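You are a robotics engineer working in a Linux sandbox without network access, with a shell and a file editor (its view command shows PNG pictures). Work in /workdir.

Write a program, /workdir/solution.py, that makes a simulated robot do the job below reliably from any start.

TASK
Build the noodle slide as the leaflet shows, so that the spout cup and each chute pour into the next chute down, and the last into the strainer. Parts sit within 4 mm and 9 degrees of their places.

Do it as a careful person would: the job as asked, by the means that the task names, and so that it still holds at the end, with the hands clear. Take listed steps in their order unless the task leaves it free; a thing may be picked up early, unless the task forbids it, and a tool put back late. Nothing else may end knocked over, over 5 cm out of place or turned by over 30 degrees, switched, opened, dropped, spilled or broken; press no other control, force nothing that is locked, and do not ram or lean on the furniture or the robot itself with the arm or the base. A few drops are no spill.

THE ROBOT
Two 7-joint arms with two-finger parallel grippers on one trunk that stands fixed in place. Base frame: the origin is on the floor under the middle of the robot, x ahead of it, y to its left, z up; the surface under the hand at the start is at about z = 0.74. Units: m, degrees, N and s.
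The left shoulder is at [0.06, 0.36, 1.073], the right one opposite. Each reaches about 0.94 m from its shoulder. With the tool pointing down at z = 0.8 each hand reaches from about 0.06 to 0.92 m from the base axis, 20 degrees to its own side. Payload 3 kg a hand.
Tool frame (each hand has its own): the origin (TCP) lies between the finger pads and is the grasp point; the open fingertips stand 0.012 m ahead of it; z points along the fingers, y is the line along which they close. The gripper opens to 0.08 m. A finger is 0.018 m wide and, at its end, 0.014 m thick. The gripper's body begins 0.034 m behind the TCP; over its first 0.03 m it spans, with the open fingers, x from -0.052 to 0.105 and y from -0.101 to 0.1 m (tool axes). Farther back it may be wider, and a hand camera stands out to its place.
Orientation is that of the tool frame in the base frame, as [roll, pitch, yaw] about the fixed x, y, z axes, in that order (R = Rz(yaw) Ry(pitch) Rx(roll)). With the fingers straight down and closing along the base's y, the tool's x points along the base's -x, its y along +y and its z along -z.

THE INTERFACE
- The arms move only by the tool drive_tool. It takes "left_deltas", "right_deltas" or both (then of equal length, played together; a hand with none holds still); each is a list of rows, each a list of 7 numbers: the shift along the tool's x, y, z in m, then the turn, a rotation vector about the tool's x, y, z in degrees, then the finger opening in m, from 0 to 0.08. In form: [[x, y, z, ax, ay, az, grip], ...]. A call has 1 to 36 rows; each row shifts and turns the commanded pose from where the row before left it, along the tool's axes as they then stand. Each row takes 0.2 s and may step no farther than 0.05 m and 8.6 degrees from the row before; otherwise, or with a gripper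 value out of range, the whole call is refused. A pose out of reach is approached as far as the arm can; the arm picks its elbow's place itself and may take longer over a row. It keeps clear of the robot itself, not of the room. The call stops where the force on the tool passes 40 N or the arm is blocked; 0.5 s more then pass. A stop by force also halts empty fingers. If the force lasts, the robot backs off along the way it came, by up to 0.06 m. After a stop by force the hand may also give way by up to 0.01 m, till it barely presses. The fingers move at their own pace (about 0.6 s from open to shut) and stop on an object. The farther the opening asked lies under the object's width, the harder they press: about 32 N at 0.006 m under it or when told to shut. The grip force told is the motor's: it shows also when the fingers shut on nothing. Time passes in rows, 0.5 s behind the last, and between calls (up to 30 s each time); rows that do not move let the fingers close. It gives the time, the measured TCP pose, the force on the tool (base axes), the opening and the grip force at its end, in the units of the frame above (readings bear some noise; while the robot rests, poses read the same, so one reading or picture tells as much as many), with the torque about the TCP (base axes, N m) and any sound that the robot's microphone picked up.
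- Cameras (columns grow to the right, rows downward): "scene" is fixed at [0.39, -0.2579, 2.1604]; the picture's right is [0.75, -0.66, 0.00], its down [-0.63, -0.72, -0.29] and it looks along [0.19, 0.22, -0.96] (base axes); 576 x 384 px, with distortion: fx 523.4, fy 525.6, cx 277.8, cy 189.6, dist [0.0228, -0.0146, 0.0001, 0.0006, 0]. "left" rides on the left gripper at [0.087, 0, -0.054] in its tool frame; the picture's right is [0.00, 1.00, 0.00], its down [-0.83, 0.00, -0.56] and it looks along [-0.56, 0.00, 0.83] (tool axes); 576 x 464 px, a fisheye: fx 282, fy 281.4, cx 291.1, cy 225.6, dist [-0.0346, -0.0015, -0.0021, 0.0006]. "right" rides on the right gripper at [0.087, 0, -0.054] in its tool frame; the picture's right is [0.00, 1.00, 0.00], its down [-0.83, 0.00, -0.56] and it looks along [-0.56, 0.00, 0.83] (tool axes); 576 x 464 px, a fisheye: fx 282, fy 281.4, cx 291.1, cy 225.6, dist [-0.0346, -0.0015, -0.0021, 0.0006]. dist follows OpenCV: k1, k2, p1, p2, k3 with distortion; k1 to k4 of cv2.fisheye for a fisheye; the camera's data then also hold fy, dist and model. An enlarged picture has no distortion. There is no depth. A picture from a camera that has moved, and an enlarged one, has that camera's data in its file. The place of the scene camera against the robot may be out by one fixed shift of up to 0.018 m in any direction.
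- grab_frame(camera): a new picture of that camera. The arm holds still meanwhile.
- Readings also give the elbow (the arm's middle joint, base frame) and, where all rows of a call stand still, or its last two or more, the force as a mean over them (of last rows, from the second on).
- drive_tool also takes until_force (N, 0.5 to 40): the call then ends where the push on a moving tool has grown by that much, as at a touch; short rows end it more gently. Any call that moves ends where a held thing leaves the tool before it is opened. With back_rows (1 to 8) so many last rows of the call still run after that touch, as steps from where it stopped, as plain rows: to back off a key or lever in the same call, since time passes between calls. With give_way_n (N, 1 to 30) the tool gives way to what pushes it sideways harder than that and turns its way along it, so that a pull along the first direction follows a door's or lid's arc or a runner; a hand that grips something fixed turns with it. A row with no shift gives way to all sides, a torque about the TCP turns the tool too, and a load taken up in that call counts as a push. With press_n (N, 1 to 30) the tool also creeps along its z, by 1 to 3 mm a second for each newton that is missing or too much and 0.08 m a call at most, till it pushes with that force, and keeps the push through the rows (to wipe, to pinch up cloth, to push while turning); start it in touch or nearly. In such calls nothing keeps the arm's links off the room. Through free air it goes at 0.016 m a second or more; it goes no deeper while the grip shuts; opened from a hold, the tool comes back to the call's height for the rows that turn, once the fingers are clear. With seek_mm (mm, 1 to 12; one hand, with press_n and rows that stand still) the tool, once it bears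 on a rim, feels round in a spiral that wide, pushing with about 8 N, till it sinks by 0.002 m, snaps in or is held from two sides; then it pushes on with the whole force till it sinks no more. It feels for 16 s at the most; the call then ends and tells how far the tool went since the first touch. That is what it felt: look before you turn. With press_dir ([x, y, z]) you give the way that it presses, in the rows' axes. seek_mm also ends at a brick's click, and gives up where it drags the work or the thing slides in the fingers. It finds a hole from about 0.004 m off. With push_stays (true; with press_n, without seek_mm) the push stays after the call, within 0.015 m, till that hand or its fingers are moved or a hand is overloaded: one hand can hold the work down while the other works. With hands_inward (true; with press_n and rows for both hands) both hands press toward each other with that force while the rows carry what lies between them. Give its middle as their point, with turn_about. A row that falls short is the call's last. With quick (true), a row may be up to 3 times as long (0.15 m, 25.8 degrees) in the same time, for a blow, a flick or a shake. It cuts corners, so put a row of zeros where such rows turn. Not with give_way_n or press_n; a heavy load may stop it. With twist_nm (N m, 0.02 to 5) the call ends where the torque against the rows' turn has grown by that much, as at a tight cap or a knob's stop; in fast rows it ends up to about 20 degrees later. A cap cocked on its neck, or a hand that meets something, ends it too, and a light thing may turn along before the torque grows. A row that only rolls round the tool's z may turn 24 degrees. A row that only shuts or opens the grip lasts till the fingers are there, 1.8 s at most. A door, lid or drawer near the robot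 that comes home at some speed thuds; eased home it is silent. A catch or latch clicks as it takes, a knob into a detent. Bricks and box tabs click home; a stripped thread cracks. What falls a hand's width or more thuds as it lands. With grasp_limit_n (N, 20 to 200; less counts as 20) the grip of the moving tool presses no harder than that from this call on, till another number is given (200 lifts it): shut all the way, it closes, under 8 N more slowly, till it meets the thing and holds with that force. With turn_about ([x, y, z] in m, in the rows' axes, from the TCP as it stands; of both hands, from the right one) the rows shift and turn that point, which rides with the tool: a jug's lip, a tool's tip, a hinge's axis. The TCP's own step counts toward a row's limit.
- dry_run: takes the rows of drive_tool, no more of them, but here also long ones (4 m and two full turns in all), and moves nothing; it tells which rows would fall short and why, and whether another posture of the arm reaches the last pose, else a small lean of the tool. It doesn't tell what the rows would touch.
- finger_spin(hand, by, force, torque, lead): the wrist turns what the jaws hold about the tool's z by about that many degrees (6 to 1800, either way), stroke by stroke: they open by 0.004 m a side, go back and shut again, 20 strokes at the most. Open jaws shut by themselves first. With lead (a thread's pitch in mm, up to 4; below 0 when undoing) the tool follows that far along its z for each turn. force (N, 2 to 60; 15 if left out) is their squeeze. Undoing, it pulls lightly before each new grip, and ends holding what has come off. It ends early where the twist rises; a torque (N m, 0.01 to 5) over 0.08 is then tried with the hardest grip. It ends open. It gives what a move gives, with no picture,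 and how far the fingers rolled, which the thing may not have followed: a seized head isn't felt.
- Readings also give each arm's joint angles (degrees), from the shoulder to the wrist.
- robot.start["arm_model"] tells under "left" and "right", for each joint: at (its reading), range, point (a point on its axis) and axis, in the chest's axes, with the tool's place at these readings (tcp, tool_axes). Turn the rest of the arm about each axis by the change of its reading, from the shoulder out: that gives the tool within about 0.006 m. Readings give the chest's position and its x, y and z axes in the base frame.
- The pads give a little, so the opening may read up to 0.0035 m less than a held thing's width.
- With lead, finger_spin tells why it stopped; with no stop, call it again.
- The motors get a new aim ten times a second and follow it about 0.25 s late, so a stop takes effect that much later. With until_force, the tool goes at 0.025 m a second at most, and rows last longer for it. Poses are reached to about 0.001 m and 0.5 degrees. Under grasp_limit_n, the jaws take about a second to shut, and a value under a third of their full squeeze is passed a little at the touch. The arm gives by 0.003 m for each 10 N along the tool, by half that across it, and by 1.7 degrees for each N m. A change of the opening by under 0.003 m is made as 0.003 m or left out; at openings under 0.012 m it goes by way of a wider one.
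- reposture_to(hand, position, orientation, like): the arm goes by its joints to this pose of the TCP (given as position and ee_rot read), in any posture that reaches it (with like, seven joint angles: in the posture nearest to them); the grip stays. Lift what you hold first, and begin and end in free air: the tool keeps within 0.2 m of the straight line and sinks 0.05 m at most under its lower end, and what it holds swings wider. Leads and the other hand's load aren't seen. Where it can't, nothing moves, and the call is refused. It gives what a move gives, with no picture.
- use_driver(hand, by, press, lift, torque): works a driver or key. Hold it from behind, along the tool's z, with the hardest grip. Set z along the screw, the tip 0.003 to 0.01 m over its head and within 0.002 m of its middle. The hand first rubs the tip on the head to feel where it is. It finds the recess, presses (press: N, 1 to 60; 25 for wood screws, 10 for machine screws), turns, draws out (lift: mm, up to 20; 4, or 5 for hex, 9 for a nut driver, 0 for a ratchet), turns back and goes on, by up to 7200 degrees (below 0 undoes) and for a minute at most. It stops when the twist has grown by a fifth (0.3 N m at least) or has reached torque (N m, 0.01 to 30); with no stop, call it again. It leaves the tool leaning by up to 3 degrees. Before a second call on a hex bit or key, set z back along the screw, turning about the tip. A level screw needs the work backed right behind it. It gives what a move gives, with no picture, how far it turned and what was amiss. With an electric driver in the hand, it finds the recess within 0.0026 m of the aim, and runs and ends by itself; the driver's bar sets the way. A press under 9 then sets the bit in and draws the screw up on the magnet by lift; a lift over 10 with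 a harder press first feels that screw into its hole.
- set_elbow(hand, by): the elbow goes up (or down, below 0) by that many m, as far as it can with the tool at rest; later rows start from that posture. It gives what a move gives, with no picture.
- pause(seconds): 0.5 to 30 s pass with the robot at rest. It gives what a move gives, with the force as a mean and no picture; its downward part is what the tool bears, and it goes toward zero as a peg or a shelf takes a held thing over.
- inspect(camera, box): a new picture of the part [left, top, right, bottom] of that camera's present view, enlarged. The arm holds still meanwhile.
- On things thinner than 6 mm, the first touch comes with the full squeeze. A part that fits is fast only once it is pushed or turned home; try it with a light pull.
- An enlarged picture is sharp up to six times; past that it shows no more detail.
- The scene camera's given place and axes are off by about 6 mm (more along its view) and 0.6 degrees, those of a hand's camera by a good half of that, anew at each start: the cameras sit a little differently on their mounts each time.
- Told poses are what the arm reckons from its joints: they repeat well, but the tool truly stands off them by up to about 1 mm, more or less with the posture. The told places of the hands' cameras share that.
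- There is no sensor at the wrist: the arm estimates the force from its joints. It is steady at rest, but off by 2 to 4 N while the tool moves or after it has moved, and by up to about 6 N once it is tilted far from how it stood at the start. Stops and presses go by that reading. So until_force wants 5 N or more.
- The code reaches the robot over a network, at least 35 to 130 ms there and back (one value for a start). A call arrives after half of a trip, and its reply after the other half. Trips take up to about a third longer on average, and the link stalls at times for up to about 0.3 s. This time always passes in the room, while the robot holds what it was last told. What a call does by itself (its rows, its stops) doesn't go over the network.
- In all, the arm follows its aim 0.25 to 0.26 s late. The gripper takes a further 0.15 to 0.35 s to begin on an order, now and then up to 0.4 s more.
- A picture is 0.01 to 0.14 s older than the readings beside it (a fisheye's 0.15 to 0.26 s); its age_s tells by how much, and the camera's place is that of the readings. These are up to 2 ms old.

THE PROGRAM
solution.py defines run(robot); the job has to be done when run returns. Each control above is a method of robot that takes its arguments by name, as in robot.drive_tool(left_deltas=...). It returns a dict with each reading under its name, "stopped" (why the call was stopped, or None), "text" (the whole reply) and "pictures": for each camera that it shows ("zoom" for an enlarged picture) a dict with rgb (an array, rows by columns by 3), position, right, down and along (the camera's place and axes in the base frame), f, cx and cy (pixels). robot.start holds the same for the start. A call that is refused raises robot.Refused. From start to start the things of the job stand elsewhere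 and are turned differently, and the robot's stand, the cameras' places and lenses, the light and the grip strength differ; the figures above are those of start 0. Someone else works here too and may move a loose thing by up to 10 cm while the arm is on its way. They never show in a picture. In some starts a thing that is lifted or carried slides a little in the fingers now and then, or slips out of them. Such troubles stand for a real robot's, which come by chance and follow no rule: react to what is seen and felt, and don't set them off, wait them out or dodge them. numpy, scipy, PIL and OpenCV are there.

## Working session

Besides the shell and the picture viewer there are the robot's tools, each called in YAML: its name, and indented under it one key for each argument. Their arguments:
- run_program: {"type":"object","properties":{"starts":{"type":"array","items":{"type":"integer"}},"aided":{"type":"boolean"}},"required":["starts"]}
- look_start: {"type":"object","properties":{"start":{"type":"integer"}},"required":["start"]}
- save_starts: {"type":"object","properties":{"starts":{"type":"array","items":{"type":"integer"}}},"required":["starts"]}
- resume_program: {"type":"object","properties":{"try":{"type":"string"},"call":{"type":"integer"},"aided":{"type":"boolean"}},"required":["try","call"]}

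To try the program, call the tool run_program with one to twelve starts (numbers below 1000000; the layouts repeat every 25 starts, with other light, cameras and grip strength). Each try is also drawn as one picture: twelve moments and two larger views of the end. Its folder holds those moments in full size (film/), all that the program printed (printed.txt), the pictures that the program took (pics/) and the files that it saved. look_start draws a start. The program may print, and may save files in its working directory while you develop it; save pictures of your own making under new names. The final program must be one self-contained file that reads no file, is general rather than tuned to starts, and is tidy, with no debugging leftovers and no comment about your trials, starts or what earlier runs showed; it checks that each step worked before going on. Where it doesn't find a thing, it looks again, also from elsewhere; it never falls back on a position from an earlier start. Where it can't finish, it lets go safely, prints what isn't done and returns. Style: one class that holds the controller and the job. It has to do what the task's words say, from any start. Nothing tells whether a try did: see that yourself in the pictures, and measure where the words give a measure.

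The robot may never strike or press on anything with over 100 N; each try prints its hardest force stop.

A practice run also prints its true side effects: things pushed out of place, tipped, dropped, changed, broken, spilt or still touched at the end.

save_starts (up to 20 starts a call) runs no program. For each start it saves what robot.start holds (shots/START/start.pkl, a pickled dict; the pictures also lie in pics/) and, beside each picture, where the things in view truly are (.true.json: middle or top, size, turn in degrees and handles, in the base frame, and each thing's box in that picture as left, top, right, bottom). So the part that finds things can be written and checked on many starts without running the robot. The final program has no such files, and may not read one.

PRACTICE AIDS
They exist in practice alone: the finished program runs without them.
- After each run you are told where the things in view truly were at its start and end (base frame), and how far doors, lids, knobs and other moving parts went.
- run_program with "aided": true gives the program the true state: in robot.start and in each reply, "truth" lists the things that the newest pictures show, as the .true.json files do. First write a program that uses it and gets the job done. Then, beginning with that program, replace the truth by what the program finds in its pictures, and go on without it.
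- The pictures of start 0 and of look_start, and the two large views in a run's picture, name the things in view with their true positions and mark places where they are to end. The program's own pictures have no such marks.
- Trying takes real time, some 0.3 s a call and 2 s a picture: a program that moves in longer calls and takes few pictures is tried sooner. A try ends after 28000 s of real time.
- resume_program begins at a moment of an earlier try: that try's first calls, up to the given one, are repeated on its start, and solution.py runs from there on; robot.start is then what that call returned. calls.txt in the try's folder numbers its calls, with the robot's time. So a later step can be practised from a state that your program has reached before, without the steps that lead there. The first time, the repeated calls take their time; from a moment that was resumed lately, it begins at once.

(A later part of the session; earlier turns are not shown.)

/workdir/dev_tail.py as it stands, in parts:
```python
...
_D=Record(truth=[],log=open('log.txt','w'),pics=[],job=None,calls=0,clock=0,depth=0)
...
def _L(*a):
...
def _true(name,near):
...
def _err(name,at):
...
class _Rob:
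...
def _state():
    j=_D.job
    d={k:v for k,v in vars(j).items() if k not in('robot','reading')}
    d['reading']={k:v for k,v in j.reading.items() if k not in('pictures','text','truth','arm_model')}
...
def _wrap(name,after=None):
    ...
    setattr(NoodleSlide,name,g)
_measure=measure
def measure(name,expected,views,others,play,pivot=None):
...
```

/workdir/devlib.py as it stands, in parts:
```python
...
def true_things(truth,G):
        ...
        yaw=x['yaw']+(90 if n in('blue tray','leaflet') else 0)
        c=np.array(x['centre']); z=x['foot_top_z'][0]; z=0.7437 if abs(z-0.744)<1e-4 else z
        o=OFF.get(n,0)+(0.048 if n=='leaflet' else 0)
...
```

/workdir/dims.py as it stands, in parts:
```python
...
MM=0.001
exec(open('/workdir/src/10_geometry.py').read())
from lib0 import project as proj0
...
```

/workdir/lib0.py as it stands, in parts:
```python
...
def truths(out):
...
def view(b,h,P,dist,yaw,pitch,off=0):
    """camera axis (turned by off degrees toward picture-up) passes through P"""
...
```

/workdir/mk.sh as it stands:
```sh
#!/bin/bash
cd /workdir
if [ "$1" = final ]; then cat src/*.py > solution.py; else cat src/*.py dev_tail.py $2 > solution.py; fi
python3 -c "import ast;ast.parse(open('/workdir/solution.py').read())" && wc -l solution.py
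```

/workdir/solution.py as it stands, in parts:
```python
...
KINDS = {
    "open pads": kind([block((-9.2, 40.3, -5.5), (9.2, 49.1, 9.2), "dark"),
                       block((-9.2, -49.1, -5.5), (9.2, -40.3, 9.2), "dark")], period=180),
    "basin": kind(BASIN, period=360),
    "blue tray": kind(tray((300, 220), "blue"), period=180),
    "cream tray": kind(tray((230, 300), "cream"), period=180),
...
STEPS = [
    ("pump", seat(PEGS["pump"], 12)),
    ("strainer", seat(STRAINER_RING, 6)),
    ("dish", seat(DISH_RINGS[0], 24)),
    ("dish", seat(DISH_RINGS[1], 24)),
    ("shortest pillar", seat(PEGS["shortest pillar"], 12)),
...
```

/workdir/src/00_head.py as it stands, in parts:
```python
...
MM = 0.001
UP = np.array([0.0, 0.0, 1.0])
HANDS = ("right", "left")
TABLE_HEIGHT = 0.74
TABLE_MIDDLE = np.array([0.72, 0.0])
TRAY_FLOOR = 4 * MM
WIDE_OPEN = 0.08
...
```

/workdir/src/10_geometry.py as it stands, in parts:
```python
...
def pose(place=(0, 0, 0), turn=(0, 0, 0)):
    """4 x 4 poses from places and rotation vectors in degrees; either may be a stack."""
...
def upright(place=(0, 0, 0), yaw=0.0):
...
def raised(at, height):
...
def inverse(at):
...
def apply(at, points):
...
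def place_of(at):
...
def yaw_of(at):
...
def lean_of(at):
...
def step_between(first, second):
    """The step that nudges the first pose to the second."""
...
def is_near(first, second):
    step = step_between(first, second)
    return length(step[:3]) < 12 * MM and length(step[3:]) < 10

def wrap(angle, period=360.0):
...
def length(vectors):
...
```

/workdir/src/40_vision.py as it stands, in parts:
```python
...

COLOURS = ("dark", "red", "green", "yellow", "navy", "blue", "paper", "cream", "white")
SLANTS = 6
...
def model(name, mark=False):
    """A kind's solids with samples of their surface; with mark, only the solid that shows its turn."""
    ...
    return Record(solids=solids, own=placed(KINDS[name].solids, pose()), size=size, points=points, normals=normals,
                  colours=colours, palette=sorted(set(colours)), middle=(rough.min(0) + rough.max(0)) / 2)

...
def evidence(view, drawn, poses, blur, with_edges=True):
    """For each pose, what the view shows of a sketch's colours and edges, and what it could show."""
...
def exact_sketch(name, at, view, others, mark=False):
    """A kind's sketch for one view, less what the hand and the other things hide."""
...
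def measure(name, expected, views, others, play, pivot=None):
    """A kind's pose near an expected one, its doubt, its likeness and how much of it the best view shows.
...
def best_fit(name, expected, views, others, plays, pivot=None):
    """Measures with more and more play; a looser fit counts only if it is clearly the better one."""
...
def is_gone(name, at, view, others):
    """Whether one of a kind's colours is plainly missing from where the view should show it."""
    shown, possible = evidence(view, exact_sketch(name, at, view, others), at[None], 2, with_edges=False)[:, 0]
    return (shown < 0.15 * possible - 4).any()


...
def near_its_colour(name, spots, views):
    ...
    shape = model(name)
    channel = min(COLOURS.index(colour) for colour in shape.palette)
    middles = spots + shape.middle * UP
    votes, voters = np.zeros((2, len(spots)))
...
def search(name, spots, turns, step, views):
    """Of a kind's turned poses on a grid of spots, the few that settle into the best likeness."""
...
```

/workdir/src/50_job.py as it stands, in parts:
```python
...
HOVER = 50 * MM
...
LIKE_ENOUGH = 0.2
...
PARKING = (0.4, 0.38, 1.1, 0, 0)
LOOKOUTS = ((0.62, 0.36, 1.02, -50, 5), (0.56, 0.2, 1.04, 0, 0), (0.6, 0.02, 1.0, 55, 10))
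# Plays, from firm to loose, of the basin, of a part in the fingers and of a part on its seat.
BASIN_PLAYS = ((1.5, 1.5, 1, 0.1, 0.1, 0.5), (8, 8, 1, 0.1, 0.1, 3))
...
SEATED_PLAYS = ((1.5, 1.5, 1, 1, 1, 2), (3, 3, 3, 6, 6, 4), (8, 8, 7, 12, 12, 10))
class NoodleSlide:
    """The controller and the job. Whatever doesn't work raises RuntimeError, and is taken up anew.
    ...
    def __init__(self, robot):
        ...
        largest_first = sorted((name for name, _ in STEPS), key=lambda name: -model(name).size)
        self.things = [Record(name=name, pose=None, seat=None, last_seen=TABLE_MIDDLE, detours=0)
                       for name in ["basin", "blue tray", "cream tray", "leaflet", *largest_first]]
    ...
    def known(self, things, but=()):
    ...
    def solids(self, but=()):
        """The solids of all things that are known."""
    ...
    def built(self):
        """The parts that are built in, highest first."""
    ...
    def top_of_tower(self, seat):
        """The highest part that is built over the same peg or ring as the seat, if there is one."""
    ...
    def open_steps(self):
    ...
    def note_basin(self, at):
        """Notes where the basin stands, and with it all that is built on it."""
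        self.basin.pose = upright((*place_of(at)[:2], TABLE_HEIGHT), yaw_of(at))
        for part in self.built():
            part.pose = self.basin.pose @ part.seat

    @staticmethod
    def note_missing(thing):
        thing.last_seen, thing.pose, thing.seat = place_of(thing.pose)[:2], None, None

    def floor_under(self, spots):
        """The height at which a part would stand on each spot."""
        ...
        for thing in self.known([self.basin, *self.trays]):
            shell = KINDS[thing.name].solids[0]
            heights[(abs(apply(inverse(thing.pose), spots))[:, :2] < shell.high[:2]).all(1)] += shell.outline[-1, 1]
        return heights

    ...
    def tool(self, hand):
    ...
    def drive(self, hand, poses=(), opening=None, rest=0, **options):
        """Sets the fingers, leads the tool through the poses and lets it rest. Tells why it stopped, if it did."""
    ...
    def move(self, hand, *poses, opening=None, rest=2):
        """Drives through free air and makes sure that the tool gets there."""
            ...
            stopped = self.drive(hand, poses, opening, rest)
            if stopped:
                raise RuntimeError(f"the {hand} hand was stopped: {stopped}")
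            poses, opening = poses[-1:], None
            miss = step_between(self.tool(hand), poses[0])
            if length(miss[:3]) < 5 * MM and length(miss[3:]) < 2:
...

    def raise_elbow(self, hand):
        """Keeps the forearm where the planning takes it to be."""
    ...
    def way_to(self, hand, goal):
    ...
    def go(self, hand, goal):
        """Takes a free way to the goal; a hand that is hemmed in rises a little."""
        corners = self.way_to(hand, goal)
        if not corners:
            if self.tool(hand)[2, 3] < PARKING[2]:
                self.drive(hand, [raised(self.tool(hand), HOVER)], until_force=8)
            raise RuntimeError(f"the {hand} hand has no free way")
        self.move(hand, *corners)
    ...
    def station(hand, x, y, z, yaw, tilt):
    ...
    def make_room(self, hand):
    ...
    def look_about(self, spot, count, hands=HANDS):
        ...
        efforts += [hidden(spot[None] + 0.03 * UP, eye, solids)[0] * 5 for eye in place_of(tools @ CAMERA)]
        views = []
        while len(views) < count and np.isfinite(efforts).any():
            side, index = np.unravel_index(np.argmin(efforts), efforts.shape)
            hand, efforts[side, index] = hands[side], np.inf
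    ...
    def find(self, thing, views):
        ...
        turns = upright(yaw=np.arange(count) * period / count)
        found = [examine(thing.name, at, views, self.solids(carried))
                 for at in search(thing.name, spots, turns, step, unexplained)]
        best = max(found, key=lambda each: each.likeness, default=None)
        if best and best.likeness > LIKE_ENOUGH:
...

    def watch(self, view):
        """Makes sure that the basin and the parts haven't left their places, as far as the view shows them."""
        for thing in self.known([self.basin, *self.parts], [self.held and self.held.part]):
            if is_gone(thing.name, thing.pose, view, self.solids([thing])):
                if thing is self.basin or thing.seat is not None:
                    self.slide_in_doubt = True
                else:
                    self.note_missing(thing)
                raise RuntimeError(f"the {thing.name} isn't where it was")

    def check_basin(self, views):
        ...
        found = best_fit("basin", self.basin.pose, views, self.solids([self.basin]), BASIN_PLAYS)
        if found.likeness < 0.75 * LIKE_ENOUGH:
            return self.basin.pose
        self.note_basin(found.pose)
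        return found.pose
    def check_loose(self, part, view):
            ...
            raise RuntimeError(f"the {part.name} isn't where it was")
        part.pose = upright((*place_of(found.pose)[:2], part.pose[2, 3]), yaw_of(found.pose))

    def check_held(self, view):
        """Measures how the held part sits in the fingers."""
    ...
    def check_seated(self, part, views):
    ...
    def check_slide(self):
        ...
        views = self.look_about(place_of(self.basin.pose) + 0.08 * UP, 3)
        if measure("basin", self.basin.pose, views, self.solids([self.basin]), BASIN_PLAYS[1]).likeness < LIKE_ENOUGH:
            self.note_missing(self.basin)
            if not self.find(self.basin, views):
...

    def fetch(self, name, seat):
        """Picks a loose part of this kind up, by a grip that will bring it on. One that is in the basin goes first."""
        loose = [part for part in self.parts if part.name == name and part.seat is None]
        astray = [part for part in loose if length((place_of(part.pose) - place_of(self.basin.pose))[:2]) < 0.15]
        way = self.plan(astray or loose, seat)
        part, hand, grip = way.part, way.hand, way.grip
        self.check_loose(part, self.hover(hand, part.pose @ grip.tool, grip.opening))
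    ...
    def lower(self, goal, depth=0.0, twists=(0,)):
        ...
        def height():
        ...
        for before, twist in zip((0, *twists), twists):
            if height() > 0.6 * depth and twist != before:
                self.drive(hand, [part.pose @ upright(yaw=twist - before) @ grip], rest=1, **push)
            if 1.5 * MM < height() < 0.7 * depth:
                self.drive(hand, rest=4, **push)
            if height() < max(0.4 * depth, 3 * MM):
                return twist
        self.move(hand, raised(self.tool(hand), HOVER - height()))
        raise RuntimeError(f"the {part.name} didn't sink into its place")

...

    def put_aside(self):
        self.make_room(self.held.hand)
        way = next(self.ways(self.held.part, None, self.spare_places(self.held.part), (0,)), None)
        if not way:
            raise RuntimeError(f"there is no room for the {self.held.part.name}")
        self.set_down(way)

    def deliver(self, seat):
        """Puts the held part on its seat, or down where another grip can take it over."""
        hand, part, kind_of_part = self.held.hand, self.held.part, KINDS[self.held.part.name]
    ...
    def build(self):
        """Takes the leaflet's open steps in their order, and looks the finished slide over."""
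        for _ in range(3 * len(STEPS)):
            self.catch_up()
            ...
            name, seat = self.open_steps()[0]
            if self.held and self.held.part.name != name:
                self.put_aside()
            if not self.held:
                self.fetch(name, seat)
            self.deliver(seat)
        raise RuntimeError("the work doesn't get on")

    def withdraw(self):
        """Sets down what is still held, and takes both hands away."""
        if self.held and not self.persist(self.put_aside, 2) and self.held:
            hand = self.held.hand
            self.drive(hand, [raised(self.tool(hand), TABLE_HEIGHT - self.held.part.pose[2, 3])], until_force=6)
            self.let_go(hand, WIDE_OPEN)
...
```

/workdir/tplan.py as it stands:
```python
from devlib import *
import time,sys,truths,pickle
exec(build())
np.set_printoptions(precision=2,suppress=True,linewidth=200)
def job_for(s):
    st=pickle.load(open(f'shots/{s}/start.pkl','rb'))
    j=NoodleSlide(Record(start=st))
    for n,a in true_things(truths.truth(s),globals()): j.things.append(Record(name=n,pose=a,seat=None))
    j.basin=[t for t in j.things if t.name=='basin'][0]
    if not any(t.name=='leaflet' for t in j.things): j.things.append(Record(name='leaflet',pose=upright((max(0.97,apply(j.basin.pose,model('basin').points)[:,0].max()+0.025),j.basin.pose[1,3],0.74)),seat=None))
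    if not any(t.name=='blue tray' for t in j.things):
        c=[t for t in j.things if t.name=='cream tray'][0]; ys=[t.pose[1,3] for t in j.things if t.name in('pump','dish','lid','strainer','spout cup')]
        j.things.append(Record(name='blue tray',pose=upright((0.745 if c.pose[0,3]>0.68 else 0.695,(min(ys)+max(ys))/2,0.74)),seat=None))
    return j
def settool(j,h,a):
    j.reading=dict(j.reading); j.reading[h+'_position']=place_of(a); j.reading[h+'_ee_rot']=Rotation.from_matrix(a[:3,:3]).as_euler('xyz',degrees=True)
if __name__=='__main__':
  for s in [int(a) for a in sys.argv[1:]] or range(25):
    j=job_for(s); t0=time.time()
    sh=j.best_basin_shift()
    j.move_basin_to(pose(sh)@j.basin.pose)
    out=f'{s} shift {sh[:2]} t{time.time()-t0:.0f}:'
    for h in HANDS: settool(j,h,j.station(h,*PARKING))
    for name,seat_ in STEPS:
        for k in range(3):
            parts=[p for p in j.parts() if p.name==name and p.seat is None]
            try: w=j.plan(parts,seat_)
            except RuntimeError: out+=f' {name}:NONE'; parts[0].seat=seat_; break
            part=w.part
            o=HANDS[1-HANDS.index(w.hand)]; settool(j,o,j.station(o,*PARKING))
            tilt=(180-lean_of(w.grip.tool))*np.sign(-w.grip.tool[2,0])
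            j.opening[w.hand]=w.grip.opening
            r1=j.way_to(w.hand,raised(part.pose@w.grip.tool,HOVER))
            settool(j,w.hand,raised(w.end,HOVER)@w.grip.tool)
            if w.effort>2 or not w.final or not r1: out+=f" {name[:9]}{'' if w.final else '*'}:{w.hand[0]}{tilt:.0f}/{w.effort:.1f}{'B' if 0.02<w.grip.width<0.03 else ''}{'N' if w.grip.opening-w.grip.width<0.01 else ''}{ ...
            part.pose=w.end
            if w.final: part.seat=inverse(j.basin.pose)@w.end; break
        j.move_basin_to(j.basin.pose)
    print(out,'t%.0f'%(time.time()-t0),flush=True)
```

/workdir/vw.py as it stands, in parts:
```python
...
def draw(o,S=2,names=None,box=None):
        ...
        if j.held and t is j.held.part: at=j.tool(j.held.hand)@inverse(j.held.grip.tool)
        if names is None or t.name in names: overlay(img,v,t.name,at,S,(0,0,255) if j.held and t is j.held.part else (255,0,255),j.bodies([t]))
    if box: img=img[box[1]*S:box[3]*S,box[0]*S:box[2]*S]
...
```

```bash
cd /workdir && python3 - <<'E'
p='src/50_job.py'; s=open(p).read()
def rep(a,b):
    global s
    assert s.count(a)==1,a
    s=s.replace(a,b)
rep('''            shell = KINDS[thing.name].solids[0]
            heights[(abs(apply(inverse(thing.pose), spots))[:, :2] < shell.high[:2]).all(1)] += shell.outline[-1, 1]
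''','''            heights[self.is_over(thing, spots)] += KINDS[thing.name].solids[0].outline[-1, 1]
''')
rep('''    def floor_under(self, spots):''','''    @staticmethod
    def is_over(vessel, spots):
        return (abs(apply(inverse(vessel.pose), spots))[:, :2] < KINDS[vessel.name].solids[0].high[:2]).all(1)

    def floor_under(self, spots):''')
rep('''            if stopped:
                raise RuntimeError(f"the {hand} hand was stopped: {stopped}")
''','''            if stopped:
                self.rise(hand)
                raise RuntimeError(f"the {hand} hand was stopped: {stopped}")
''')
rep('''    def raise_elbow(self, hand):''','''    def rise(self, hand):
        """Frees a hand that may be hemmed in."""
        if self.tool(hand)[2, 3] < PARKING[2]:
            self.drive(hand, [raised(self.tool(hand), HOVER)], until_force=8)

    def raise_elbow(self, hand):''')
rep('''        """Takes a free way to the goal; a hand that is hemmed in rises a little."""
''','')
rep('''            if self.tool(hand)[2, 3] < PARKING[2]:
                self.drive(hand, [raised(self.tool(hand), HOVER)], until_force=8)
            raise RuntimeError(f"the {hand} hand has no free way")''','''            self.rise(hand)
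            raise RuntimeError(f"the {hand} hand has no free way")''')
rep('''        part.pose = upright((*place_of(found.pose)[:2], part.pose[2, 3]), yaw_of(found.pose))
''','''        part.pose = raised(found.pose, part.pose[2, 3] - found.pose[2, 3])
''')
rep('''    def fetch(self, name, seat):
        """Picks a loose part of this kind up, by a grip that will bring it on. One that is in the basin goes first."""
        loose = [part for part in self.parts if part.name == name and part.seat is None]
        astray = [part for part in loose if length((place_of(part.pose) - place_of(self.basin.pose))[:2]) < 0.15]
        way = self.plan(astray or loose, seat)
''','''    def fetch(self):
        """Picks up the next step's part by a grip that will bring it on; but first, whatever is loose in the basin."""
        loose = sorted((part for part in self.parts if part.seat is None), key=lambda part: -part.pose[2, 3])
        astray = [part for part in loose if self.is_over(self.basin, place_of(part.pose))[0]][:1]
        name, seat = next(step for step in self.open_steps() if not astray or step[0] == astray[0].name)
        way = self.plan(astray or [part for part in loose if part.name == name], seat)
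''')
rep('''    def put_aside(self):
        self.make_room(self.held.hand)
        way = next(self.ways(self.held.part, None, self.spare_places(self.held.part), (0,)), None)
        if not way:
            raise RuntimeError(f"there is no room for the {self.held.part.name}")
        self.set_down(way)
''','''    def put_aside(self):
        """Sets down on a tray what is held, if anything is."""
        if self.held:
            self.make_room(self.held.hand)
            way = next(self.ways(self.held.part, None, self.spare_places(self.held.part), (0,)), None)
            if not way:
                raise RuntimeError(f"there is no room for the {self.held.part.name}")
            self.set_down(way)
''')
rep('''        for _ in range(3 * len(STEPS)):''','''        for _ in range(5 * len(STEPS)):''')
rep('''            if self.held and self.held.part.name != name:
                self.put_aside()
            if not self.held:
                self.fetch(name, seat)
            self.deliver(seat)
''','''            if not self.held:
                self.fetch()
            elif self.held.part.name == name:
                self.deliver(seat)
            else:
                self.put_aside()
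''')
rep('''        if self.held and not self.persist(self.put_aside, 2) and self.held:
''','''        self.persist(self.put_aside, 2)
        if self.held:
''')
open(p,'w').write(s)
p='src/10_geometry.py'; s=open(p).read()
rep('length(step[:3]) < 12 * MM and length(step[3:]) < 10','length(step[:3]) < 7 * MM and length(step[3:]) < 7')
open(p,'w').write(s)
E
cat > t13.py <<'E'
from t5 import *
from t5 import _D,_true,_err
import collections
# false alarms of is_gone, and hits when the thing is displaced by 4 cm
worst=collections.defaultdict(list); hit=collections.defaultdict(list)
for run in sys.argv[1:]:
    P=load(run)
    for i,o in enumerate(P[8:]):
        j,v=restore(o); _D.truth=o['truth']
        if j.held: j.held.part.pose=v.tool@inverse(j.held.grip.tool) if o['cam']==j.held.hand else j.held.part.pose
        for t in j.things:
            if (j.held and t is j.held.part) or not (KINDS[t.name].holds or t.name=='basin'): continue
            oth=j.solids([t])
            d=exact_sketch(t.name,t.pose,v,oth); sh,po=evidence(v,d,t.pose[None],2,False)[:,0]
            m=(sh-0.15*po+4)[:-1]
            for c,a,b in zip(model(t.name).palette,sh,po):
                if b>27: worst[t.name.split()[-1],str(c)].append(a/b)
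            if m.min()<1: print(run,i+8,t.name,'seat' if t.seat is not None else '',model(t.name).palette,sh[:-1],po[:-1],'dist %.2f'%length(place_of(t.pose)-place_of(v.camera)),_err(t.name,t.pose))
for k in sorted(worst): print(k,len(worst[k]),np.round(np.percentile(worst[k],[0,1,5,50]),2))
E
sed -i 's/0.7437 if/0.744 if/' devlib.py; sed -i 's/j.bodies(\[t\])/j.solids([t])/' vw.py; (python3 t13.py 020_start9 020_start12 020_start3 > r1.txt 2>&1 &) ; python3 t13.py 020_start14 020_start8 020_start11 > r2.txt 2>&1; sleep 5; cat r1.txt r2.txt | sed "s/np.str_//g" | cut -c1-170
```

```text
020_start3 27 pump seat [('red'), ('white')] [0.   0.66] [ 0. 28.] dist 0.31 err [-1.04 -0.25  0.  ] yaw 14.5 lean 0.0/0
('basin', 'navy') 77 [0.21 0.23 0.42 0.78]
('basin', 'white') 43 [0.33 0.33 0.35 0.63]
('chute', 'cream') 143 [0.78 0.78 0.83 0.97]
('chute', 'green') 116 [0.21 0.29 0.38 0.78]
('cup', 'cream') 35 [0.63 0.66 0.75 0.87]
('cup', 'green') 45 [0.66 0.67 0.76 0.88]
('dish', 'red') 133 [0.34 0.39 0.58 0.91]
('lid', 'cream') 46 [0.23 0.24 0.26 0.54]
('lid', 'green') 44 [0.47 0.48 0.58 0.74]
('pillar', 'cream') 43 [0.51 0.58 0.67 0.88]
('pillar', 'green') 112 [0.4  0.45 0.59 0.82]
('pump', 'red') 70 [0.16 0.19 0.34 0.8 ]
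('pump', 'white') 74 [0.02 0.18 0.34 0.62]
('strainer', 'yellow') 74 [0.35 0.42 0.47 0.71]
020_start14 43 pump seat [('red'), ('white')] [0.7  3.27] [30. 29.] dist 0.45 err [0.53 0.51 0.  ] yaw 2.6 lean 0.0/0
020_start11 13 pump  [('red'), ('white')] [54.47  1.9 ] [60. 60.] dist 0.17 err [ 0.38 -0.43 -0.95] yaw 43.6 lean 5.4/0
020_start11 61 chute seat [('cream'), ('green')] [36.89  0.72] [42. 25.] dist 0.38 err [ 8.36 11.24  0.  ] yaw -1.6 lean 0.0/0
020_start11 61 spout cup seat [('cream'), ('green')] [ 5.2  27.35] [60. 43.] dist 0.22 err [-1.23 13.75 -0.  ] yaw 6.4 lean 0.0/0
('basin', 'navy') 74 [0.12 0.14 0.35 0.71]
('basin', 'white') 49 [0.38 0.42 0.49 0.67]
('chute', 'cream') 176 [0.59 0.62 0.75 0.96]
('chute', 'green') 139 [0.15 0.21 0.32 0.68]
('cup', 'cream') 40 [0.09 0.12 0.32 0.75]
('cup', 'green') 44 [0.6  0.62 0.66 0.89]
('dish', 'red') 139 [0.46 0.63 0.75 0.94]
('lid', 'cream') 45 [0.22 0.23 0.24 0.64]
('lid', 'green') 48 [0.44 0.48 0.54 0.71]
('pillar', 'cream') 47 [0.64 0.7  0.78 0.9 ]
('pillar', 'green') 141 [0.35 0.52 0.58 0.81]
('pump', 'red') 71 [0.02 0.35 0.64 0.81]
('pump', 'white') 81 [0.03 0.09 0.21 0.67]
('strainer', 'yellow') 81 [0.31 0.39 0.53 0.75]
```

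```bash
cd /workdir && grep -h "measure basin" runs/020*/log.txt | sed 's/.*like \([0-9.]*\) share \([0-9.]*\).*/\2 \1/' | sort -n | awk '{b=int($1*10); n[b]++; if(!(b in m)||$2<m[b])m[b]=$2; s[b]+=$2} END{for(b=0;b<=10;b++) if(n[b]) print b/10,n[b],m[b],s[b]/n[b]}'; python3 - <<'E'
p='/workdir/src/40_vision.py'; s=open(p).read()
def rep(a,b):
    global s
    assert s.count(a)==1,a
    s=s.replace(a,b)
rep('''    """Whether one of a kind's colours is plainly missing from where the view should show it."""
    shown, possible = evidence(view, exact_sketch(name, at, view, others), at[None], 2, with_edges=False)[:, 0]
    return (shown < 0.15 * possible - 4).any()
''','''    """Whether a kind's rarest colour is plainly missing from where a near view should show it."""
    found = evidence(view, exact_sketch(name, at, view, others), at[None], 2, with_edges=False)
    shown, possible = found[:, 0, 0]
    return length(place_of(view.camera) - place_of(at)) < 0.3 and shown < 0.15 * possible - 4
''')
rep('''palette=sorted(set(colours)), middle''','''palette=sorted(set(colours), key=COLOURS.index),
                  middle''')
rep('''    channel = min(COLOURS.index(colour) for colour in shape.palette)
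''','''    channel = COLOURS.index(shape.palette[0])
''')
rep('''COLOURS = ("dark", "red", "green", "yellow", "navy", "blue", "paper", "cream", "white")''','''COLOURS = ("dark", "red", "green", "yellow", "navy", "blue", "paper", "cream", "white")  # the rarer ones first''')
open(p,'w').write(s)
p='/workdir/src/50_job.py'; s=open(p).read()
rep('''        """Makes sure that the basin and the parts haven't left their places, as far as the view shows them."""
        for thing in self.known([self.basin, *self.parts], [self.held and self.held.part]):
            if is_gone(thing.name, thing.pose, view, self.solids([thing])):
                if thing is self.basin or thing.seat is not None:
                    self.slide_in_doubt = True
                else:
                    self.note_missing(thing)
                raise RuntimeError(f"the {thing.name} isn't where it was")
''','''        """Makes sure that no part near the hand has left its place."""
        for part in self.known(self.parts, [self.held and self.held.part]):
            if is_gone(part.name, part.pose, view, self.solids([part])):
                if part.seat is None:
                    self.note_missing(part)
                else:
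                    self.slide_in_doubt = True
                raise RuntimeError(f"the {part.name} isn't where it was")
''')
rep('''        if found.likeness < 0.75 * LIKE_ENOUGH:
            return self.basin.pose
''','''        if found.likeness < LIKE_ENOUGH / 2 and found.share > 0.3:
            self.slide_in_doubt = True
            raise RuntimeError("the basin isn't where it was")
        if found.likeness < 0.75 * LIKE_ENOUGH:
            return self.basin.pose
''')
open(p,'w').write(s)
E
cat > t14.py <<'E'
from t5 import *
from t5 import _D,_true,_err
# supports and basin as seen from the hover
for run in sys.argv[1:]:
    P=load(run)
    for i,o in enumerate(P[8:]):
        j,v=restore(o); _D.truth=o['truth']
        if not (j.held and o['cam']==j.held.hand) or j.held.part.name not in('chute','spout cup','lid'): continue
        j.parts=[t for t in j.things if KINDS[t.name].holds]; j.trays=[]
        j.held.part.pose=v.tool@inverse(j.held.grip.tool); j.check_held(v)
        b=best_fit('basin',j.basin.pose,[v],j.solids([j.basin]),BASIN_PLAYS)
        sup=min(j.built(),key=lambda p:length(place_of(p.pose)-place_of(j.held.part.pose)+0.1*UP)*0+length((place_of(p.pose)-place_of(j.held.part.pose))[:2])-0.01*p.pose[2,3])
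        mid=upright(apply(sup.pose,model(sup.name).middle)[0])
        ms=[measure(sup.name,sup.pose,[v],j.solids([sup]),p,mid) for p in SEATED_PLAYS]
        print(run[-2:],i+8,j.held.part.name[:5],'B %.2f %.2f'%(b.likeness,b.share),_err('basin',b.pose)[:22],'|',sup.name[:9],'%.2f'%ms[0].share,[round(m.likeness,2) for m in ms],'prior',_err(sup.name,sup.pose)[:22],_err(sup.name,ms[0].pose),flush=True)
E
(python3 t14.py 020_start9 020_start12 020_start3 > r1.txt 2>&1 &) ; python3 t14.py 020_start14 020_start8 020_start11 > r2.txt 2>&1; sleep 15; cat r1.txt r2.txt | sed "s/np.float64//g; s/  */ /g" | cut -c1-200
```

```text
0 15 0.02 0.111333
0.1 16 0.02 0.0825
0.2 16 0.02 0.236875
0.3 42 0.12 0.26381
0.4 36 0.12 0.316111
0.5 39 0.24 0.381538
0.6 29 0.29 0.412414
0.7 4 0.37 0.435
0.8 4 0.42 0.4925
0.9 12 0.51 0.574167
t9 26 chute B 0.39 0.35 err [-0.51 0.29 0.01 | shortest 0.00 [(0.04), (0.04), (0.04)] prior err [-0.26 1.04 0. err [-0.26 1.04 0. ] yaw 0.3 lean 0.0/0
t9 32 chute B 0.32 0.33 err [-0.55 -0.17 0.05 | short pil 0.00 [(0.04), (0.04), (0.04)] prior err [0.13 0.57 0. ] y err [0.13 0.57 0. ] yaw 0.3 lean 0.0/0
t9 38 chute B 0.25 0.23 err [-0.99 0.33 -0.12 | tall pill 0.00 [(0.04), (0.04), (0.04)] prior err [-1.17 1.19 0. err [-1.17 1.19 0. ] yaw 0.5 lean 0.0/0
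t9 44 spout B 0.28 0.06 err [-0.55 -0.14 0.14 | tallest p 0.95 [(0.6), (0.59), (0.59)] prior err [-0.6 0.6 0. ] y err [ 0.41 -0.03 0.25] yaw -0.7 lean 0.1/0
t9 47 lid B 0.15 0.05 err [-0.33 0.41 0.02 | spout cup 0.48 [(0.44), (0.4), (0.4)] prior err [ 0.02 0.28 -0. err [-0.4 0.07 0.05] yaw 0.9 lean 0.2/0
12 29 chute B 0.40 0.39 err [-0.21 0.73 -0.09 | shortest 0.00 [(0.04), (0.04), (0.04)] prior err [-0.49 0.16 0. err [-0.49 0.16 0. ] yaw -0.6 lean 0.0/0
12 35 chute B 0.33 0.35 err [0.18 0.18 0.53] y | short pil 0.00 [(0.04), (0.04), (0.04)] prior err [ 2.9 -1.98 0. err [ 2.9 -1.98 0. ] yaw 0.5 lean 0.0/0
12 41 chute B 0.28 0.27 err [ 0.06 0.54 -0.16 | tall pill 0.00 [(0.04), (0.04), (0.04)] prior err [-0.66 0.79 0. err [-0.66 0.79 0. ] yaw 0.0 lean 0.0/0
12 47 spout B 0.11 0.23 err [0.24 0.08 0.18] y | chute 0.05 [(0.19), (0.28), (0.3)] prior err [-1.03 0.84 0. err [-0.1 0.96 0.21] yaw 0.1 lean 0.3/0
12 50 spout B 0.19 0.25 err [-0.52 -0.02 -0.03 | tallest p 0.86 [(0.56), (0.57), (0.53)] prior err [-0.4 -0.32 0. err [-0.02 -0.21 0.13] yaw 0.8 lean 0.5/0
12 51 spout B 0.15 0.24 err [-2.3 0.77 0.07 | tallest p 0.83 [(0.37), (0.38), (0.29)] prior err [-5.14 1.92 0. err [-4.43 -0.97 -0.12] yaw 1.9 lean 0.6/0
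12 54 lid B 0.08 0.08 err [ 0.2 -0.1 -0.15 | spout cup 0.57 [(0.55), (0.55), (0.23)] prior err [-1.85 -0.66 -0. err [-1.22 0.45 -0.09] yaw 1.1 lean 0.9/0
t3 26 chute B 0.41 0.25 err [-0.48 0.28 0.09 | shortest 0.00 [(0.04), (0.04), (0.04)] prior err [-0.83 0.02 0. err [-0.83 0.02 0. ] yaw 0.6 lean 0.0/0
t3 32 chute B 0.40 0.28 err [ 0.72 0.43 -0.31 | pump 1.00 [(0.37), (0.35), (0.35)] prior err [-1.21 -0.66 0. err [-0.19 -1.05 0.06] yaw 14.7 lean 0.4/0
t3 35 chute B 0.15 0.35 err [ 0.02 0.77 -0.05 | short pil 0.00 [(0.04), (0.04), (0.04)] prior err [-0.75 0.4 0. err [-0.75 0.4 0. ] yaw 0.6 lean 0.0/0
t3 41 chute B 0.39 0.23 err [ 0.32 0.45 -0.05 | tall pill 0.00 [(0.04), (0.04), (0.04)] prior err [ 0.07 -0.48 0. err [ 0.07 -0.48 0. ] yaw -0.4 lean 0.0/0
t3 47 spout B 0.19 0.35 err [0.83 0.76 0.34] y | tallest p 1.00 [(0.58), (0.6), (0.63)] prior err [-0.41 -0.13 0. err [ 0.99 -0.05 0.45] yaw -0.3 lean 0.7/0
t3 50 lid B 0.07 0.17 err [-2.64 -3.84 0.01 | spout cup 0.82 [(0.45), (0.44), (0.27)] prior err [-0.38 -0.11 -0. err [-0.28 0.3 0. ] yaw -0.5 lean 0.3/0
t3 51 lid B 0.05 0.12 err [ 2.75 -4.35 0.07 | spout cup 0.84 [(0.22), (0.42), (0.29)] prior err [ 2.81 -4.31 -0. err [ 1.76 -2.59 -0.04] yaw -1.3 lean 1.0/0
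t3 52 lid B 0.07 0.28 err [-3.7 6.09 -0.03 | spout cup 0.83 [(0.47), (0.52), (0.31)] prior err [-1.01 -4.53 -0. err [-0.31 0.57 0.21] yaw -2.2 lean 0.2/0
t3 53 lid B 0.08 0.15 err [ 1.39 1.48 -0.05 | spout cup 0.83 [(0.24), (0.24), (0.38)] prior err [ 5.32 1.8 -0. err [2.71 0.39 0.49] yaw -4.0 lean 0.8/0
14 26 chute B 0.37 0.36 err [-0.97 0.19 -0.16 | shortest 0.00 [(0.04), (0.04), (0.04)] prior err [-0.18 1.16 0. err [-0.18 1.16 0. ] yaw 0.2 lean 0.0/0
14 32 chute B 0.34 0.35 err [ 0.19 -0.25 0.02 | short pil 0.00 [(0.04), (0.04), (0.04)] prior err [0.38 0.75 0. ] y err [0.38 0.75 0. ] yaw 1.2 lean 0.0/0
14 38 chute B 0.19 0.33 err [-0.02 0.59 -0.13 | tall pill 0.10 [(0.08), (0.03), (0.1)] prior err [-0.53 1.1 0. err [-0.48 0.64 0.06] yaw 0.3 lean 0.3/0
14 44 spout B 0.17 0.06 err [-0.93 0.84 -0.03 | tallest p 1.00 [(0.52), (0.53), (0.52)] prior err [-0.28 0.1 0. err [-0.16 0.51 0.17] yaw -0.7 lean 0.3/0
14 47 lid B 0.11 0.02 err [ 1.18 -0.24 0. | spout cup 0.40 [(0.38), (0.29), (0.26)] prior err [ 0.89 0.53 -0. err [0.33 0.84 0.09] yaw 1.2 lean 0.3/0
t8 26 chute B 0.39 0.34 err [-0.59 1.18 -0.32 | shortest 0.00 [(0.04), (0.04), (0.04)] prior err [0.17 0.81 0. ] y err [0.17 0.81 0. ] yaw -0.4 lean 0.0/0
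t8 32 chute B 0.34 0.35 err [ 0.34 -0.04 -0.13 | short pil 0.00 [(0.04), (0.04), (0.04)] prior err [-0.13 0.02 0. err [-0.13 0.02 0. ] yaw -0.3 lean 0.0/0
t8 38 chute B 0.24 0.27 err [ 0.24 0.47 -0.14 | tall pill 0.00 [(0.04), (0.04), (0.04)] prior err [-1.5 -0.39 0. err [-1.5 -0.39 0. ] yaw -0.3 lean 0.0/0
t8 44 spout B 0.10 0.11 err [ 0.9 0.74 -0.16 | tallest p 0.38 [(0.17), (0.08), (0.16)] prior err [-0.45 -0.36 0. err [ 1.37 0.71 -0.2 ] yaw -0.6 lean 1.2/0
t8 47 lid B 0.08 0.16 err [0.49 1.13 0.07] y | spout cup 0.77 [(0.45), (0.48), (0.37)] prior err [ 0.7 1.08 -0. err [-0.32 -0.07 0.45] yaw -1.7 lean 1.3/0
t8 48 lid B 0.09 0.15 err [-0.13 1.69 0.05 | spout cup 0.79 [(0.5), (0.44), (0.48)] prior err [-0.61 3.44 -0. err [-0.34 0.53 0.19] yaw 1.2 lean 1.2/0
t8 51 lid B 0.08 0.15 err [ 4.17 -1.9 0. | spout cup 0.90 [(0.48), (0.53), (0.46)] prior err [ 2.77 -4.12 -0. err [ 0.92 -0.32 0.21] yaw 2.1 lean 0.5/0
t8 52 lid B 0.13 0.17 err [-0.25 -1.23 -0.07 | spout cup 0.95 [(0.57), (0.53), (0.57)] prior err [-4.74 -0.71 -0. err [-0.28 -0.56 -1.06] yaw -0.1 lean 0.5/0
11 32 chute B 0.37 0.33 err [ 0.39 -0.71 0.11 | shortest 0.00 [(0.04), (0.04), (0.04)] prior err [-0.73 0.73 0. err [-0.73 0.73 0. ] yaw -0.3 lean 0.0/0
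11 38 chute B 0.28 0.31 err [ 0.67 -0.74 0.21 | short pil 0.00 [(0.04), (0.04), (0.04)] prior err [0.31 0.18 0. ] y err [0.31 0.18 0. ] yaw -0.3 lean 0.0/0
11 44 chute B 0.30 0.41 err [ 0.1 -0.54 -0.14 | tall pill 0.34 [(0.27), (0.21), (0.17)] prior err [-0.99 -1.23 0. err [-1.29 -0.86 -0.1 ] yaw -1.5 lean 0.4/0
11 53 spout B 0.12 0.41 err [-0.34 -0.07 -0.17 | pump 1.00 [(0.46), (0.47), (0.46)] prior err [ 0.43 -0.3 0. err [ 0.08 -0.2 -0.04] yaw 2.7 lean 0.2/0
11 56 spout B 0.16 0.16 err [-0.06 0.18 -0.12 | tallest p 0.71 [(0.44), (0.29), (0.29)] prior err [-0.69 0.88 0. err [-0.77 -0.2 0.04] yaw -0.3 lean 0.1/0
11 59 lid B 0.06 0.16 err [-0.28 1.34 -0.19 | spout cup 0.78 [(0.43), (0.37), (0.38)] prior err [-0.07 -0.1 -0. err [-0.72 0.32 0.35] yaw 1.1 lean 0.7/0
11 60 lid B 0.05 0.11 err [-0.77 -5.88 0.05 | spout cup 0.82 [(0.18), (0.44), (0.41)] prior err [ 1.35 6.68 -0. err [1.97 6.05 0.12] yaw 0.6 lean 1.7/0
11 61 lid B 0.02 0.14 err [5.76 1.99 0. ] y | spout cup 0.83 [(0.09), (0.26), (0.48)] prior err [-1.23 13.75 -0. err [ 1.4 11.26 -0.29] yaw 5.8 lean 0.3/0
11 62 lid B 0.02 0.16 err [ 1.19 -7.53 -0.04 | spout cup 0.84 [(0.05), (0.35), (0.43)] prior err [-2.93 10.07 -0. err [-1.56 10.77 -0.24] yaw 2.9 lean 0.5/0
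```

```bash
cd /workdir && grep -h "'until_force': 6" runs/020*/log.txt | sed 's/.*stop: //' | sort | uniq -c; grep -h "'until_force': 6" runs/020*/log.txt | grep "stop: None" | sed 's/.* F \[\(.*\)\] w.*/\1/' | awk '{print int($3)}' | sort -n | uniq -c | tr '\n' ';'; grep -h " lower twist" runs/020*/log.txt | sed 's/.*gap \([-0-9.]*\) .*/\1/' | sort -n | awk '{a[NR]=$1} END{print a[1],a[2],a[3],a[int(NR/2)],a[NR-5],a[NR-4],a[NR-3],a[NR-2],a[NR-1],a[NR]}'
```

```text
     20 None [] 
     87 force [] 
      1 force [] ('DJ', array([ 31.4,  11.5, -44.6,   3.8,  63.7, -12.2, -30.3]), [75.1, 70.5, -44.6, 76.3, 5.9, 28.1, -109.7])
      1 force [] ('DJ', array([-35.3,  14.6,  55.8,  -3.1, -45.3,  13. ,  19.1]), [-7.8, 53.7, 55.8, 73.6, -52.9, 70.0, -114.6])
      1 force [] ('DJ', array([-38.3,   9.9,  49.3,  -1.3, -29. ,   4.8,  16.4]), [-14.5, 36.8, 49.3, 88.7, -28.5, 69.1, -131.6])
      1 force [] ('DJ', array([-38.4,   9.7,  49. ,  -1.2, -28.6,   4.6,  16.3]), [-14.7, 36.1, 49.0, 89.5, -28.0, 68.2, -131.9])
      1 1;      4 2;      6 3;      7 4;      2 5;-1.5 -1.3 -1.1 0.0 1.7 2.6 3.6 4.0 4.1 4.7
```

```bash
cd /workdir && python3 - <<'E'
p='src/50_job.py'; s=open(p).read()
def rep(a,b):
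    global s
    assert s.count(a)==1,a
    s=s.replace(a,b)
rep('''        if found.likeness < LIKE_ENOUGH / 2 and found.share > 0.3:
            self.slide_in_doubt = True
            raise RuntimeError("the basin isn't where it was")
''','')
rep("last_seen=TABLE_MIDDLE, detours=0)","last_seen=None, alarms=0, detours=0)")
rep("thing.last_seen, thing.pose, thing.seat = place_of(thing.pose)[:2], None, None","thing.last_seen, thing.pose, thing.seat = thing.pose, None, None")
rep('''        found = [examine(thing.name, at, views, self.solids(carried))
                 for at in search(thing.name, spots, turns, step, unexplained)]
''','''        others = self.solids(carried)
        found = [examine(thing.name, at, views, others) for at in search(thing.name, spots, turns, step, unexplained)]
        if thing.last_seen is not None and thing is not self.basin:
            found.append(best_fit(thing.name, thing.last_seen, views[:3], others, SEATED_PLAYS))
''')
rep('''        views = []
        for spot in (thing.last_seen, *(TABLE_MIDDLE + [0, aside] for aside in (0, -0.35, 0.35))):
''','''        views, spots = [], [] if thing.last_seen is None else [place_of(thing.last_seen)[:2]]
        for spot in spots + TABLE_SPOTS:
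''')
rep('''# Plays, from firm''','''TABLE_SPOTS = [(0.72, 0.0), (0.72, -0.33), (0.72, 0.33)]
# Plays, from firm''')
rep('''    def watch(self, view):
        """Makes sure that no part near the hand has left its place."""
        for part in self.known(self.parts, [self.held and self.held.part]):
            if is_gone(part.name, part.pose, view, self.solids([part])):
                if part.seat is None:
                    self.note_missing(part)
                else:
                    self.slide_in_doubt = True
                raise RuntimeError(f"the {part.name} isn't where it was")
''','''    def raise_alarm(self, part):
        """Has a part looked for that a view doesn't show; views that keep missing it are taken for poor ones."""
        part.alarms += 1
        if part.alarms < 4:
            if part.seat is None:
                self.note_missing(part)
            else:
                self.slide_in_doubt = True
            raise RuntimeError(f"the {part.name} isn't where it was")

    def watch(self, view):
        """Makes sure that no part near the hand has left its place."""
        for part in self.known(self.parts, [self.held and self.held.part]):
            if is_gone(part.name, part.pose, view, self.solids([part])):
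                self.raise_alarm(part)
''')
rep('''            self.note_missing(part)
            raise RuntimeError(f"the {part.name} isn't where it was")
        part.pose = raised(found.pose, part.pose[2, 3] - found.pose[2, 3])
''','''            self.raise_alarm(part)
        else:
            part.pose = raised(found.pose, part.pose[2, 3] - found.pose[2, 3])
''')
rep('''        if measure("basin", self.basin.pose, views, self.solids([self.basin]), BASIN_PLAYS[1]).likeness < LIKE_ENOUGH:
''','''        tops = [part for part in self.built() if part is self.top_of_tower(part.seat)]
        fits = [measure(thing.name, thing.pose, views, self.solids([thing]), BASIN_PLAYS[1])
                for thing in (self.basin, *tops)]
        if np.median([fit.likeness for fit in fits]) < 0.75 * LIKE_ENOUGH:
''')
rep('''        for part in self.built():
            if part is self.top_of_tower(part.seat):
                self.check_seated(part, views)
''','''        for part in tops:
            self.check_seated(part, views)
''')
rep('''            if height() > 0.6 * depth and twist != before:
                self.drive(hand, [part.pose @ upright(yaw=twist - before) @ grip], rest=1, **push)
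            if 1.5 * MM < height() < 0.7 * depth:
                self.drive(hand, rest=4, **push)
            if height() < max(0.4 * depth, 3 * MM):
                return twist
        self.move(hand, raised(self.tool(hand), HOVER - height()))
''','''            if twist != before:
                self.drive(hand, [part.pose @ upright(yaw=twist - before) @ grip], rest=1, **push)
            if abs(height()) > 1.8 * MM and height() < 0.7 * depth:
                self.drive(hand, rest=4, **push)
            if height() < 0.6 * depth:
                break
        if -4.5 * MM < height() < max(0.4 * depth, 3 * MM):
            return twist
        self.slide_in_doubt = True
        self.move(hand, raised(self.tool(hand), HOVER - height()))
''')
open(p,'w').write(s)
p='src/00_head.py'; s=open(p).read()
rep('''TABLE_MIDDLE = np.array([0.72, 0.0])
''','')
open(p,'w').write(s)

p='dev_tail.py'; s=open(p).read()
i=s.index('_measure=measure')
s=s[:i]+'''_best_fit=best_fit; _examine=examine
def _show(tag,name,expected,m): _L(' ',tag,name,'like %.2f share %.2f'%(m.likeness,m.share),'step',step_between(expected,m.pose)*[1e3,1e3,1e3,1,1,1],_err(name,m.pose))
def best_fit(name,expected,views,others,plays,pivot=None):
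    m=_best_fit(name,expected,views,others,plays,pivot); _show('fit%d'%len(views),name,expected,m); return m
def examine(name,at,views,others):
    m=_examine(name,at,views,others)
    if len(views)==1: _show('exam',name,at,m)
    return m
def _way(s,a,w):
    return '%s %s final=%s effort %.1f tilt %.0f open %.0f/%.0f along %.0f'%(w.part.name,w.hand,w.final,w.effort,(180-lean_of(w.grip.tool))*np.sign(-w.grip.tool[2,0]),w.grip.opening*1000,w.grip.width*1000,w.grip.tool[0,3]*1000)
_wrap('plan',_way)
_wrap('find',lambda s,a,r:(a[0].name,r and (np.round(place_of(a[0].pose),3).tolist(),_err(a[0].name,a[0].pose))))
_wrap('calibrate',lambda s,a,r:(len(a[0]),[place_of(m)*1e3 for m in s.mount.values()],_err('basin',s.basin.pose)))
_wrap('best_basin_shift',lambda s,a,r:r*1000)
_wrap('lower',lambda s,a,r:'twist %s gap %.1f'%(r,1000*(s.held.part.pose[2,3]-a[0][2,3]))+' '+_err(s.held.part.name,a[0]))
_wrap('fetch',lambda s,a,r:'w %.1f '%(1000*s.reading[s.held.hand+'_gripper_width'])+_err(s.held.part.name,s.held.part.pose))
_wrap('deliver',lambda s,a,r:'==== open %d'%len(s.open_steps())); _wrap('look_for',lambda s,a,r:a[0].name)
_wrap('check_slide'); _wrap('withdraw'); _wrap('pull_basin'); _wrap('survey'); _wrap('put_aside')
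def _verdict():
    T=[]
    for t in [_D.job.robot.r.grab_frame(camera='scene').get('truth')]+[p['truth'] for p in _D.pics[:-4:-1]]:
        T+=[x for x in t or [] if 'centre' in x and not any(y['name']==x['name'] and length(np.subtract(y['centre'],x['centre']))<0.02 for y in T)]
    if not T: return
    _D.truth=T; b=_true('basin',pose())[1]; out=[]
    for name,seat in STEPS:
        t=_true(name,b@seat)
        if not t: out.append(name+' unseen'); continue
        e=place_of(t[1])-place_of(b@seat); y=wrap(yaw_of(t[1])-yaw_of(b@seat),KINDS[name].period or 90) if KINDS[name].period or name=='pump' else 0
        _L('END',name,e*1000,'yaw',y,'tilt',t[2].get('tilt'))
        if length(e)>0.003 or abs(y)>6 or t[2].get('tilt',0)>4: out.append('%s %.0fmm %.0f/%s'%(name,length(e)*1000,y,t[2].get('tilt')))
    print('VERDICT',out[:3] or 'ok')
def run(robot):
    _D.job=j=NoodleSlide(_Rob(robot))
    try: j.run()
    except Exception as e: _L(_tb.format_exc()); print('CRASH',repr(e))
    _pk.dump(_D.pics,open('pics.pkl','wb'))
    _verdict()
    _L('wall %.0f'%(_t.time()-_T0),'cpu %.0f'%_t.process_time())
'''
s=s.replace("k not in('robot','reading')}","k not in('robot','reading')}")
open(p,'w').write(s)

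open('tplan.py','w').write('''from devlib import *
import time,sys,truths,pickle
exec(build())
np.set_printoptions(precision=2,suppress=True,linewidth=200)
def job_for(s):
    st=pickle.load(open(f'shots/{s}/start.pkl','rb'))
    j=NoodleSlide(Record(start=st))
    for n,a in true_things(truths.truth(s),globals()): next(t for t in j.things if t.name==n and t.pose is None).pose=a
    if j.things[3].pose is None: j.things[3].pose=upright((max(0.97,apply(j.basin.pose,model('basin').points)[:,0].max()+0.025),j.basin.pose[1,3],0.74))
    if j.things[1].pose is None:
        c=j.things[2]; ys=[t.pose[1,3] for t in j.known(j.things) if t.name in('pump','dish','lid','strainer','spout cup')]
        j.things[1].pose=upright((0.745 if c.pose[0,3]>0.68 else 0.695,(min(ys)+max(ys))/2,0.74))
    return j
def settool(j,h,a):
    j.reading=dict(j.reading); j.reading[h+'_position']=place_of(a); j.reading[h+'_ee_rot']=Rotation.from_matrix(a[:3,:3]).as_euler('xyz',degrees=True)
if __name__=='__main__':
  for s in [int(a) for a in sys.argv[1:]] or range(25):
    j=job_for(s); t0=time.time()
    if len(j.known(j.things))<17: print(s,'missing',[t.name for t in j.things if t.pose is None]); continue
    sh=j.best_basin_shift()
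    j.note_basin(pose(sh)@j.basin.pose)
    out=f'{s} shift {sh[:2]} t{time.time()-t0:.0f}:'
    for h in HANDS: settool(j,h,j.station(h,*PARKING))
    for name,seat_ in STEPS:
        for k in range(3):
            parts=[p for p in j.parts if p.name==name and p.seat is None]
            try: w=j.plan(parts,seat_)
            except RuntimeError: out+=f' {name}:NONE'; parts[0].seat=seat_; break
            part=w.part
            o=HANDS[1-HANDS.index(w.hand)]
            if not j.way_to(o,j.station(o,*PARKING)): out+=' !PARK'
            settool(j,o,j.station(o,*PARKING))
            tilt=(180-lean_of(w.grip.tool))*np.sign(-w.grip.tool[2,0])
            j.opening[w.hand]=w.grip.opening
            r1=j.way_to(w.hand,raised(part.pose@w.grip.tool,HOVER))
            settool(j,w.hand,raised(w.end,HOVER)@w.grip.tool)
            if w.effort>2.5 or not w.final or not r1: out+=f" {name[:9]}{'' if w.final else '*'}:{w.hand[0]}{tilt:.0f}/{w.effort:.1f}{'B' if 0.02<w.grip.width<0.03 else ''}{'N' if w.grip.opening-w.grip.width<0.01 else ''}{'@%.0f'%(1000*w.grip.tool[0,3]) if w.grip.tool[0,3] else ''}{'' if r1 else '!R1'}"
            part.pose=w.end; part.detours+=1
            if w.final: part.seat=inverse(j.basin.pose)@w.end; break
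        j.note_basin(j.basin.pose)
    print(out,'t%.0f'%(time.time()-t0),flush=True)
''')
E
./mk.sh; (python3 tplan.py $(seq 0 2 24) > r1.txt 2>&1 &) ; python3 tplan.py $(seq 1 2 23) > r2.txt 2>&1; sleep 20; cat r1.txt r2.txt | sort -n
```

```text
1636 solution.py
0 shift [-0.1  -0.01] t1: t5
1 shift [-0.14  0.04] t1: spout cup:r-40/5.0 t5
2 shift [-0.09  0.01] t1: t5
3 shift [-0.09  0.03] t2: chute*:l0/9.0 chute:r-40/4.2@30 t7
4 shift [-0.1  0. ] t1: t6
5 shift [-0.1  0. ] t1: chute:l-30/4.8@-15!R1 t8
6 shift [-0.05  0.01] t2: pump:NONE tallest p*:l0/5.7 spout cup:r50/8.0 t11
7 shift [-0.12  0.  ] t0: spout cup*:r-30/5.5 t5
8 shift [-0.14  0.  ] t0: t4
9 shift [-0.08  0.  ] t0: t4
10 shift [-0.07  0.06] t2: pump*:r-40/13.6 tallest p*:l0/5.2 t15
11 shift [-0.11  0.  ] t0: pump:r-40/5.5 chute*:l-10/5.4 spout cup*:r-50/8.1 t10
12 shift [-0.12 -0.03] t1: spout cup*:r0/5.0 t9
13 shift [-0.12  0.  ] t1: chute:r0/3.0@45 chute:l0/2.9@-30 t7
14 shift [-0.16  0.  ] t1: chute:l10/2.9@-15 t5
15 shift [-0.11 -0.04] t3: chute:l0/3.0@45 chute:l0/2.6@-30 t7
16 shift [-0.08 -0.01] t1: t5
17 shift [-0.13 -0.01] t1: chute:l0/5.8N@-45 t10
18 shift [-0.08 -0.03] t2: pump:r30/3.9 spout cup:r40/7.8 t7
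19 shift [-0.09  0.03] t2: tallest p:l-30/0.4!R1 t8
20 shift [-0.11  0.  ] t0: spout cup:r30/3.3 t6
21 shift [-0.12 -0.01] t1: chute:l0/3.0N@15 spout cup*:r-30/7.6 t7
22 shift [-0.13  0.  ] t1: chute:r-10/3.0@-45 t6
23 shift [-0.1   0.03] t1: t6
24 shift [-0.15 -0.01] t1: t5
```

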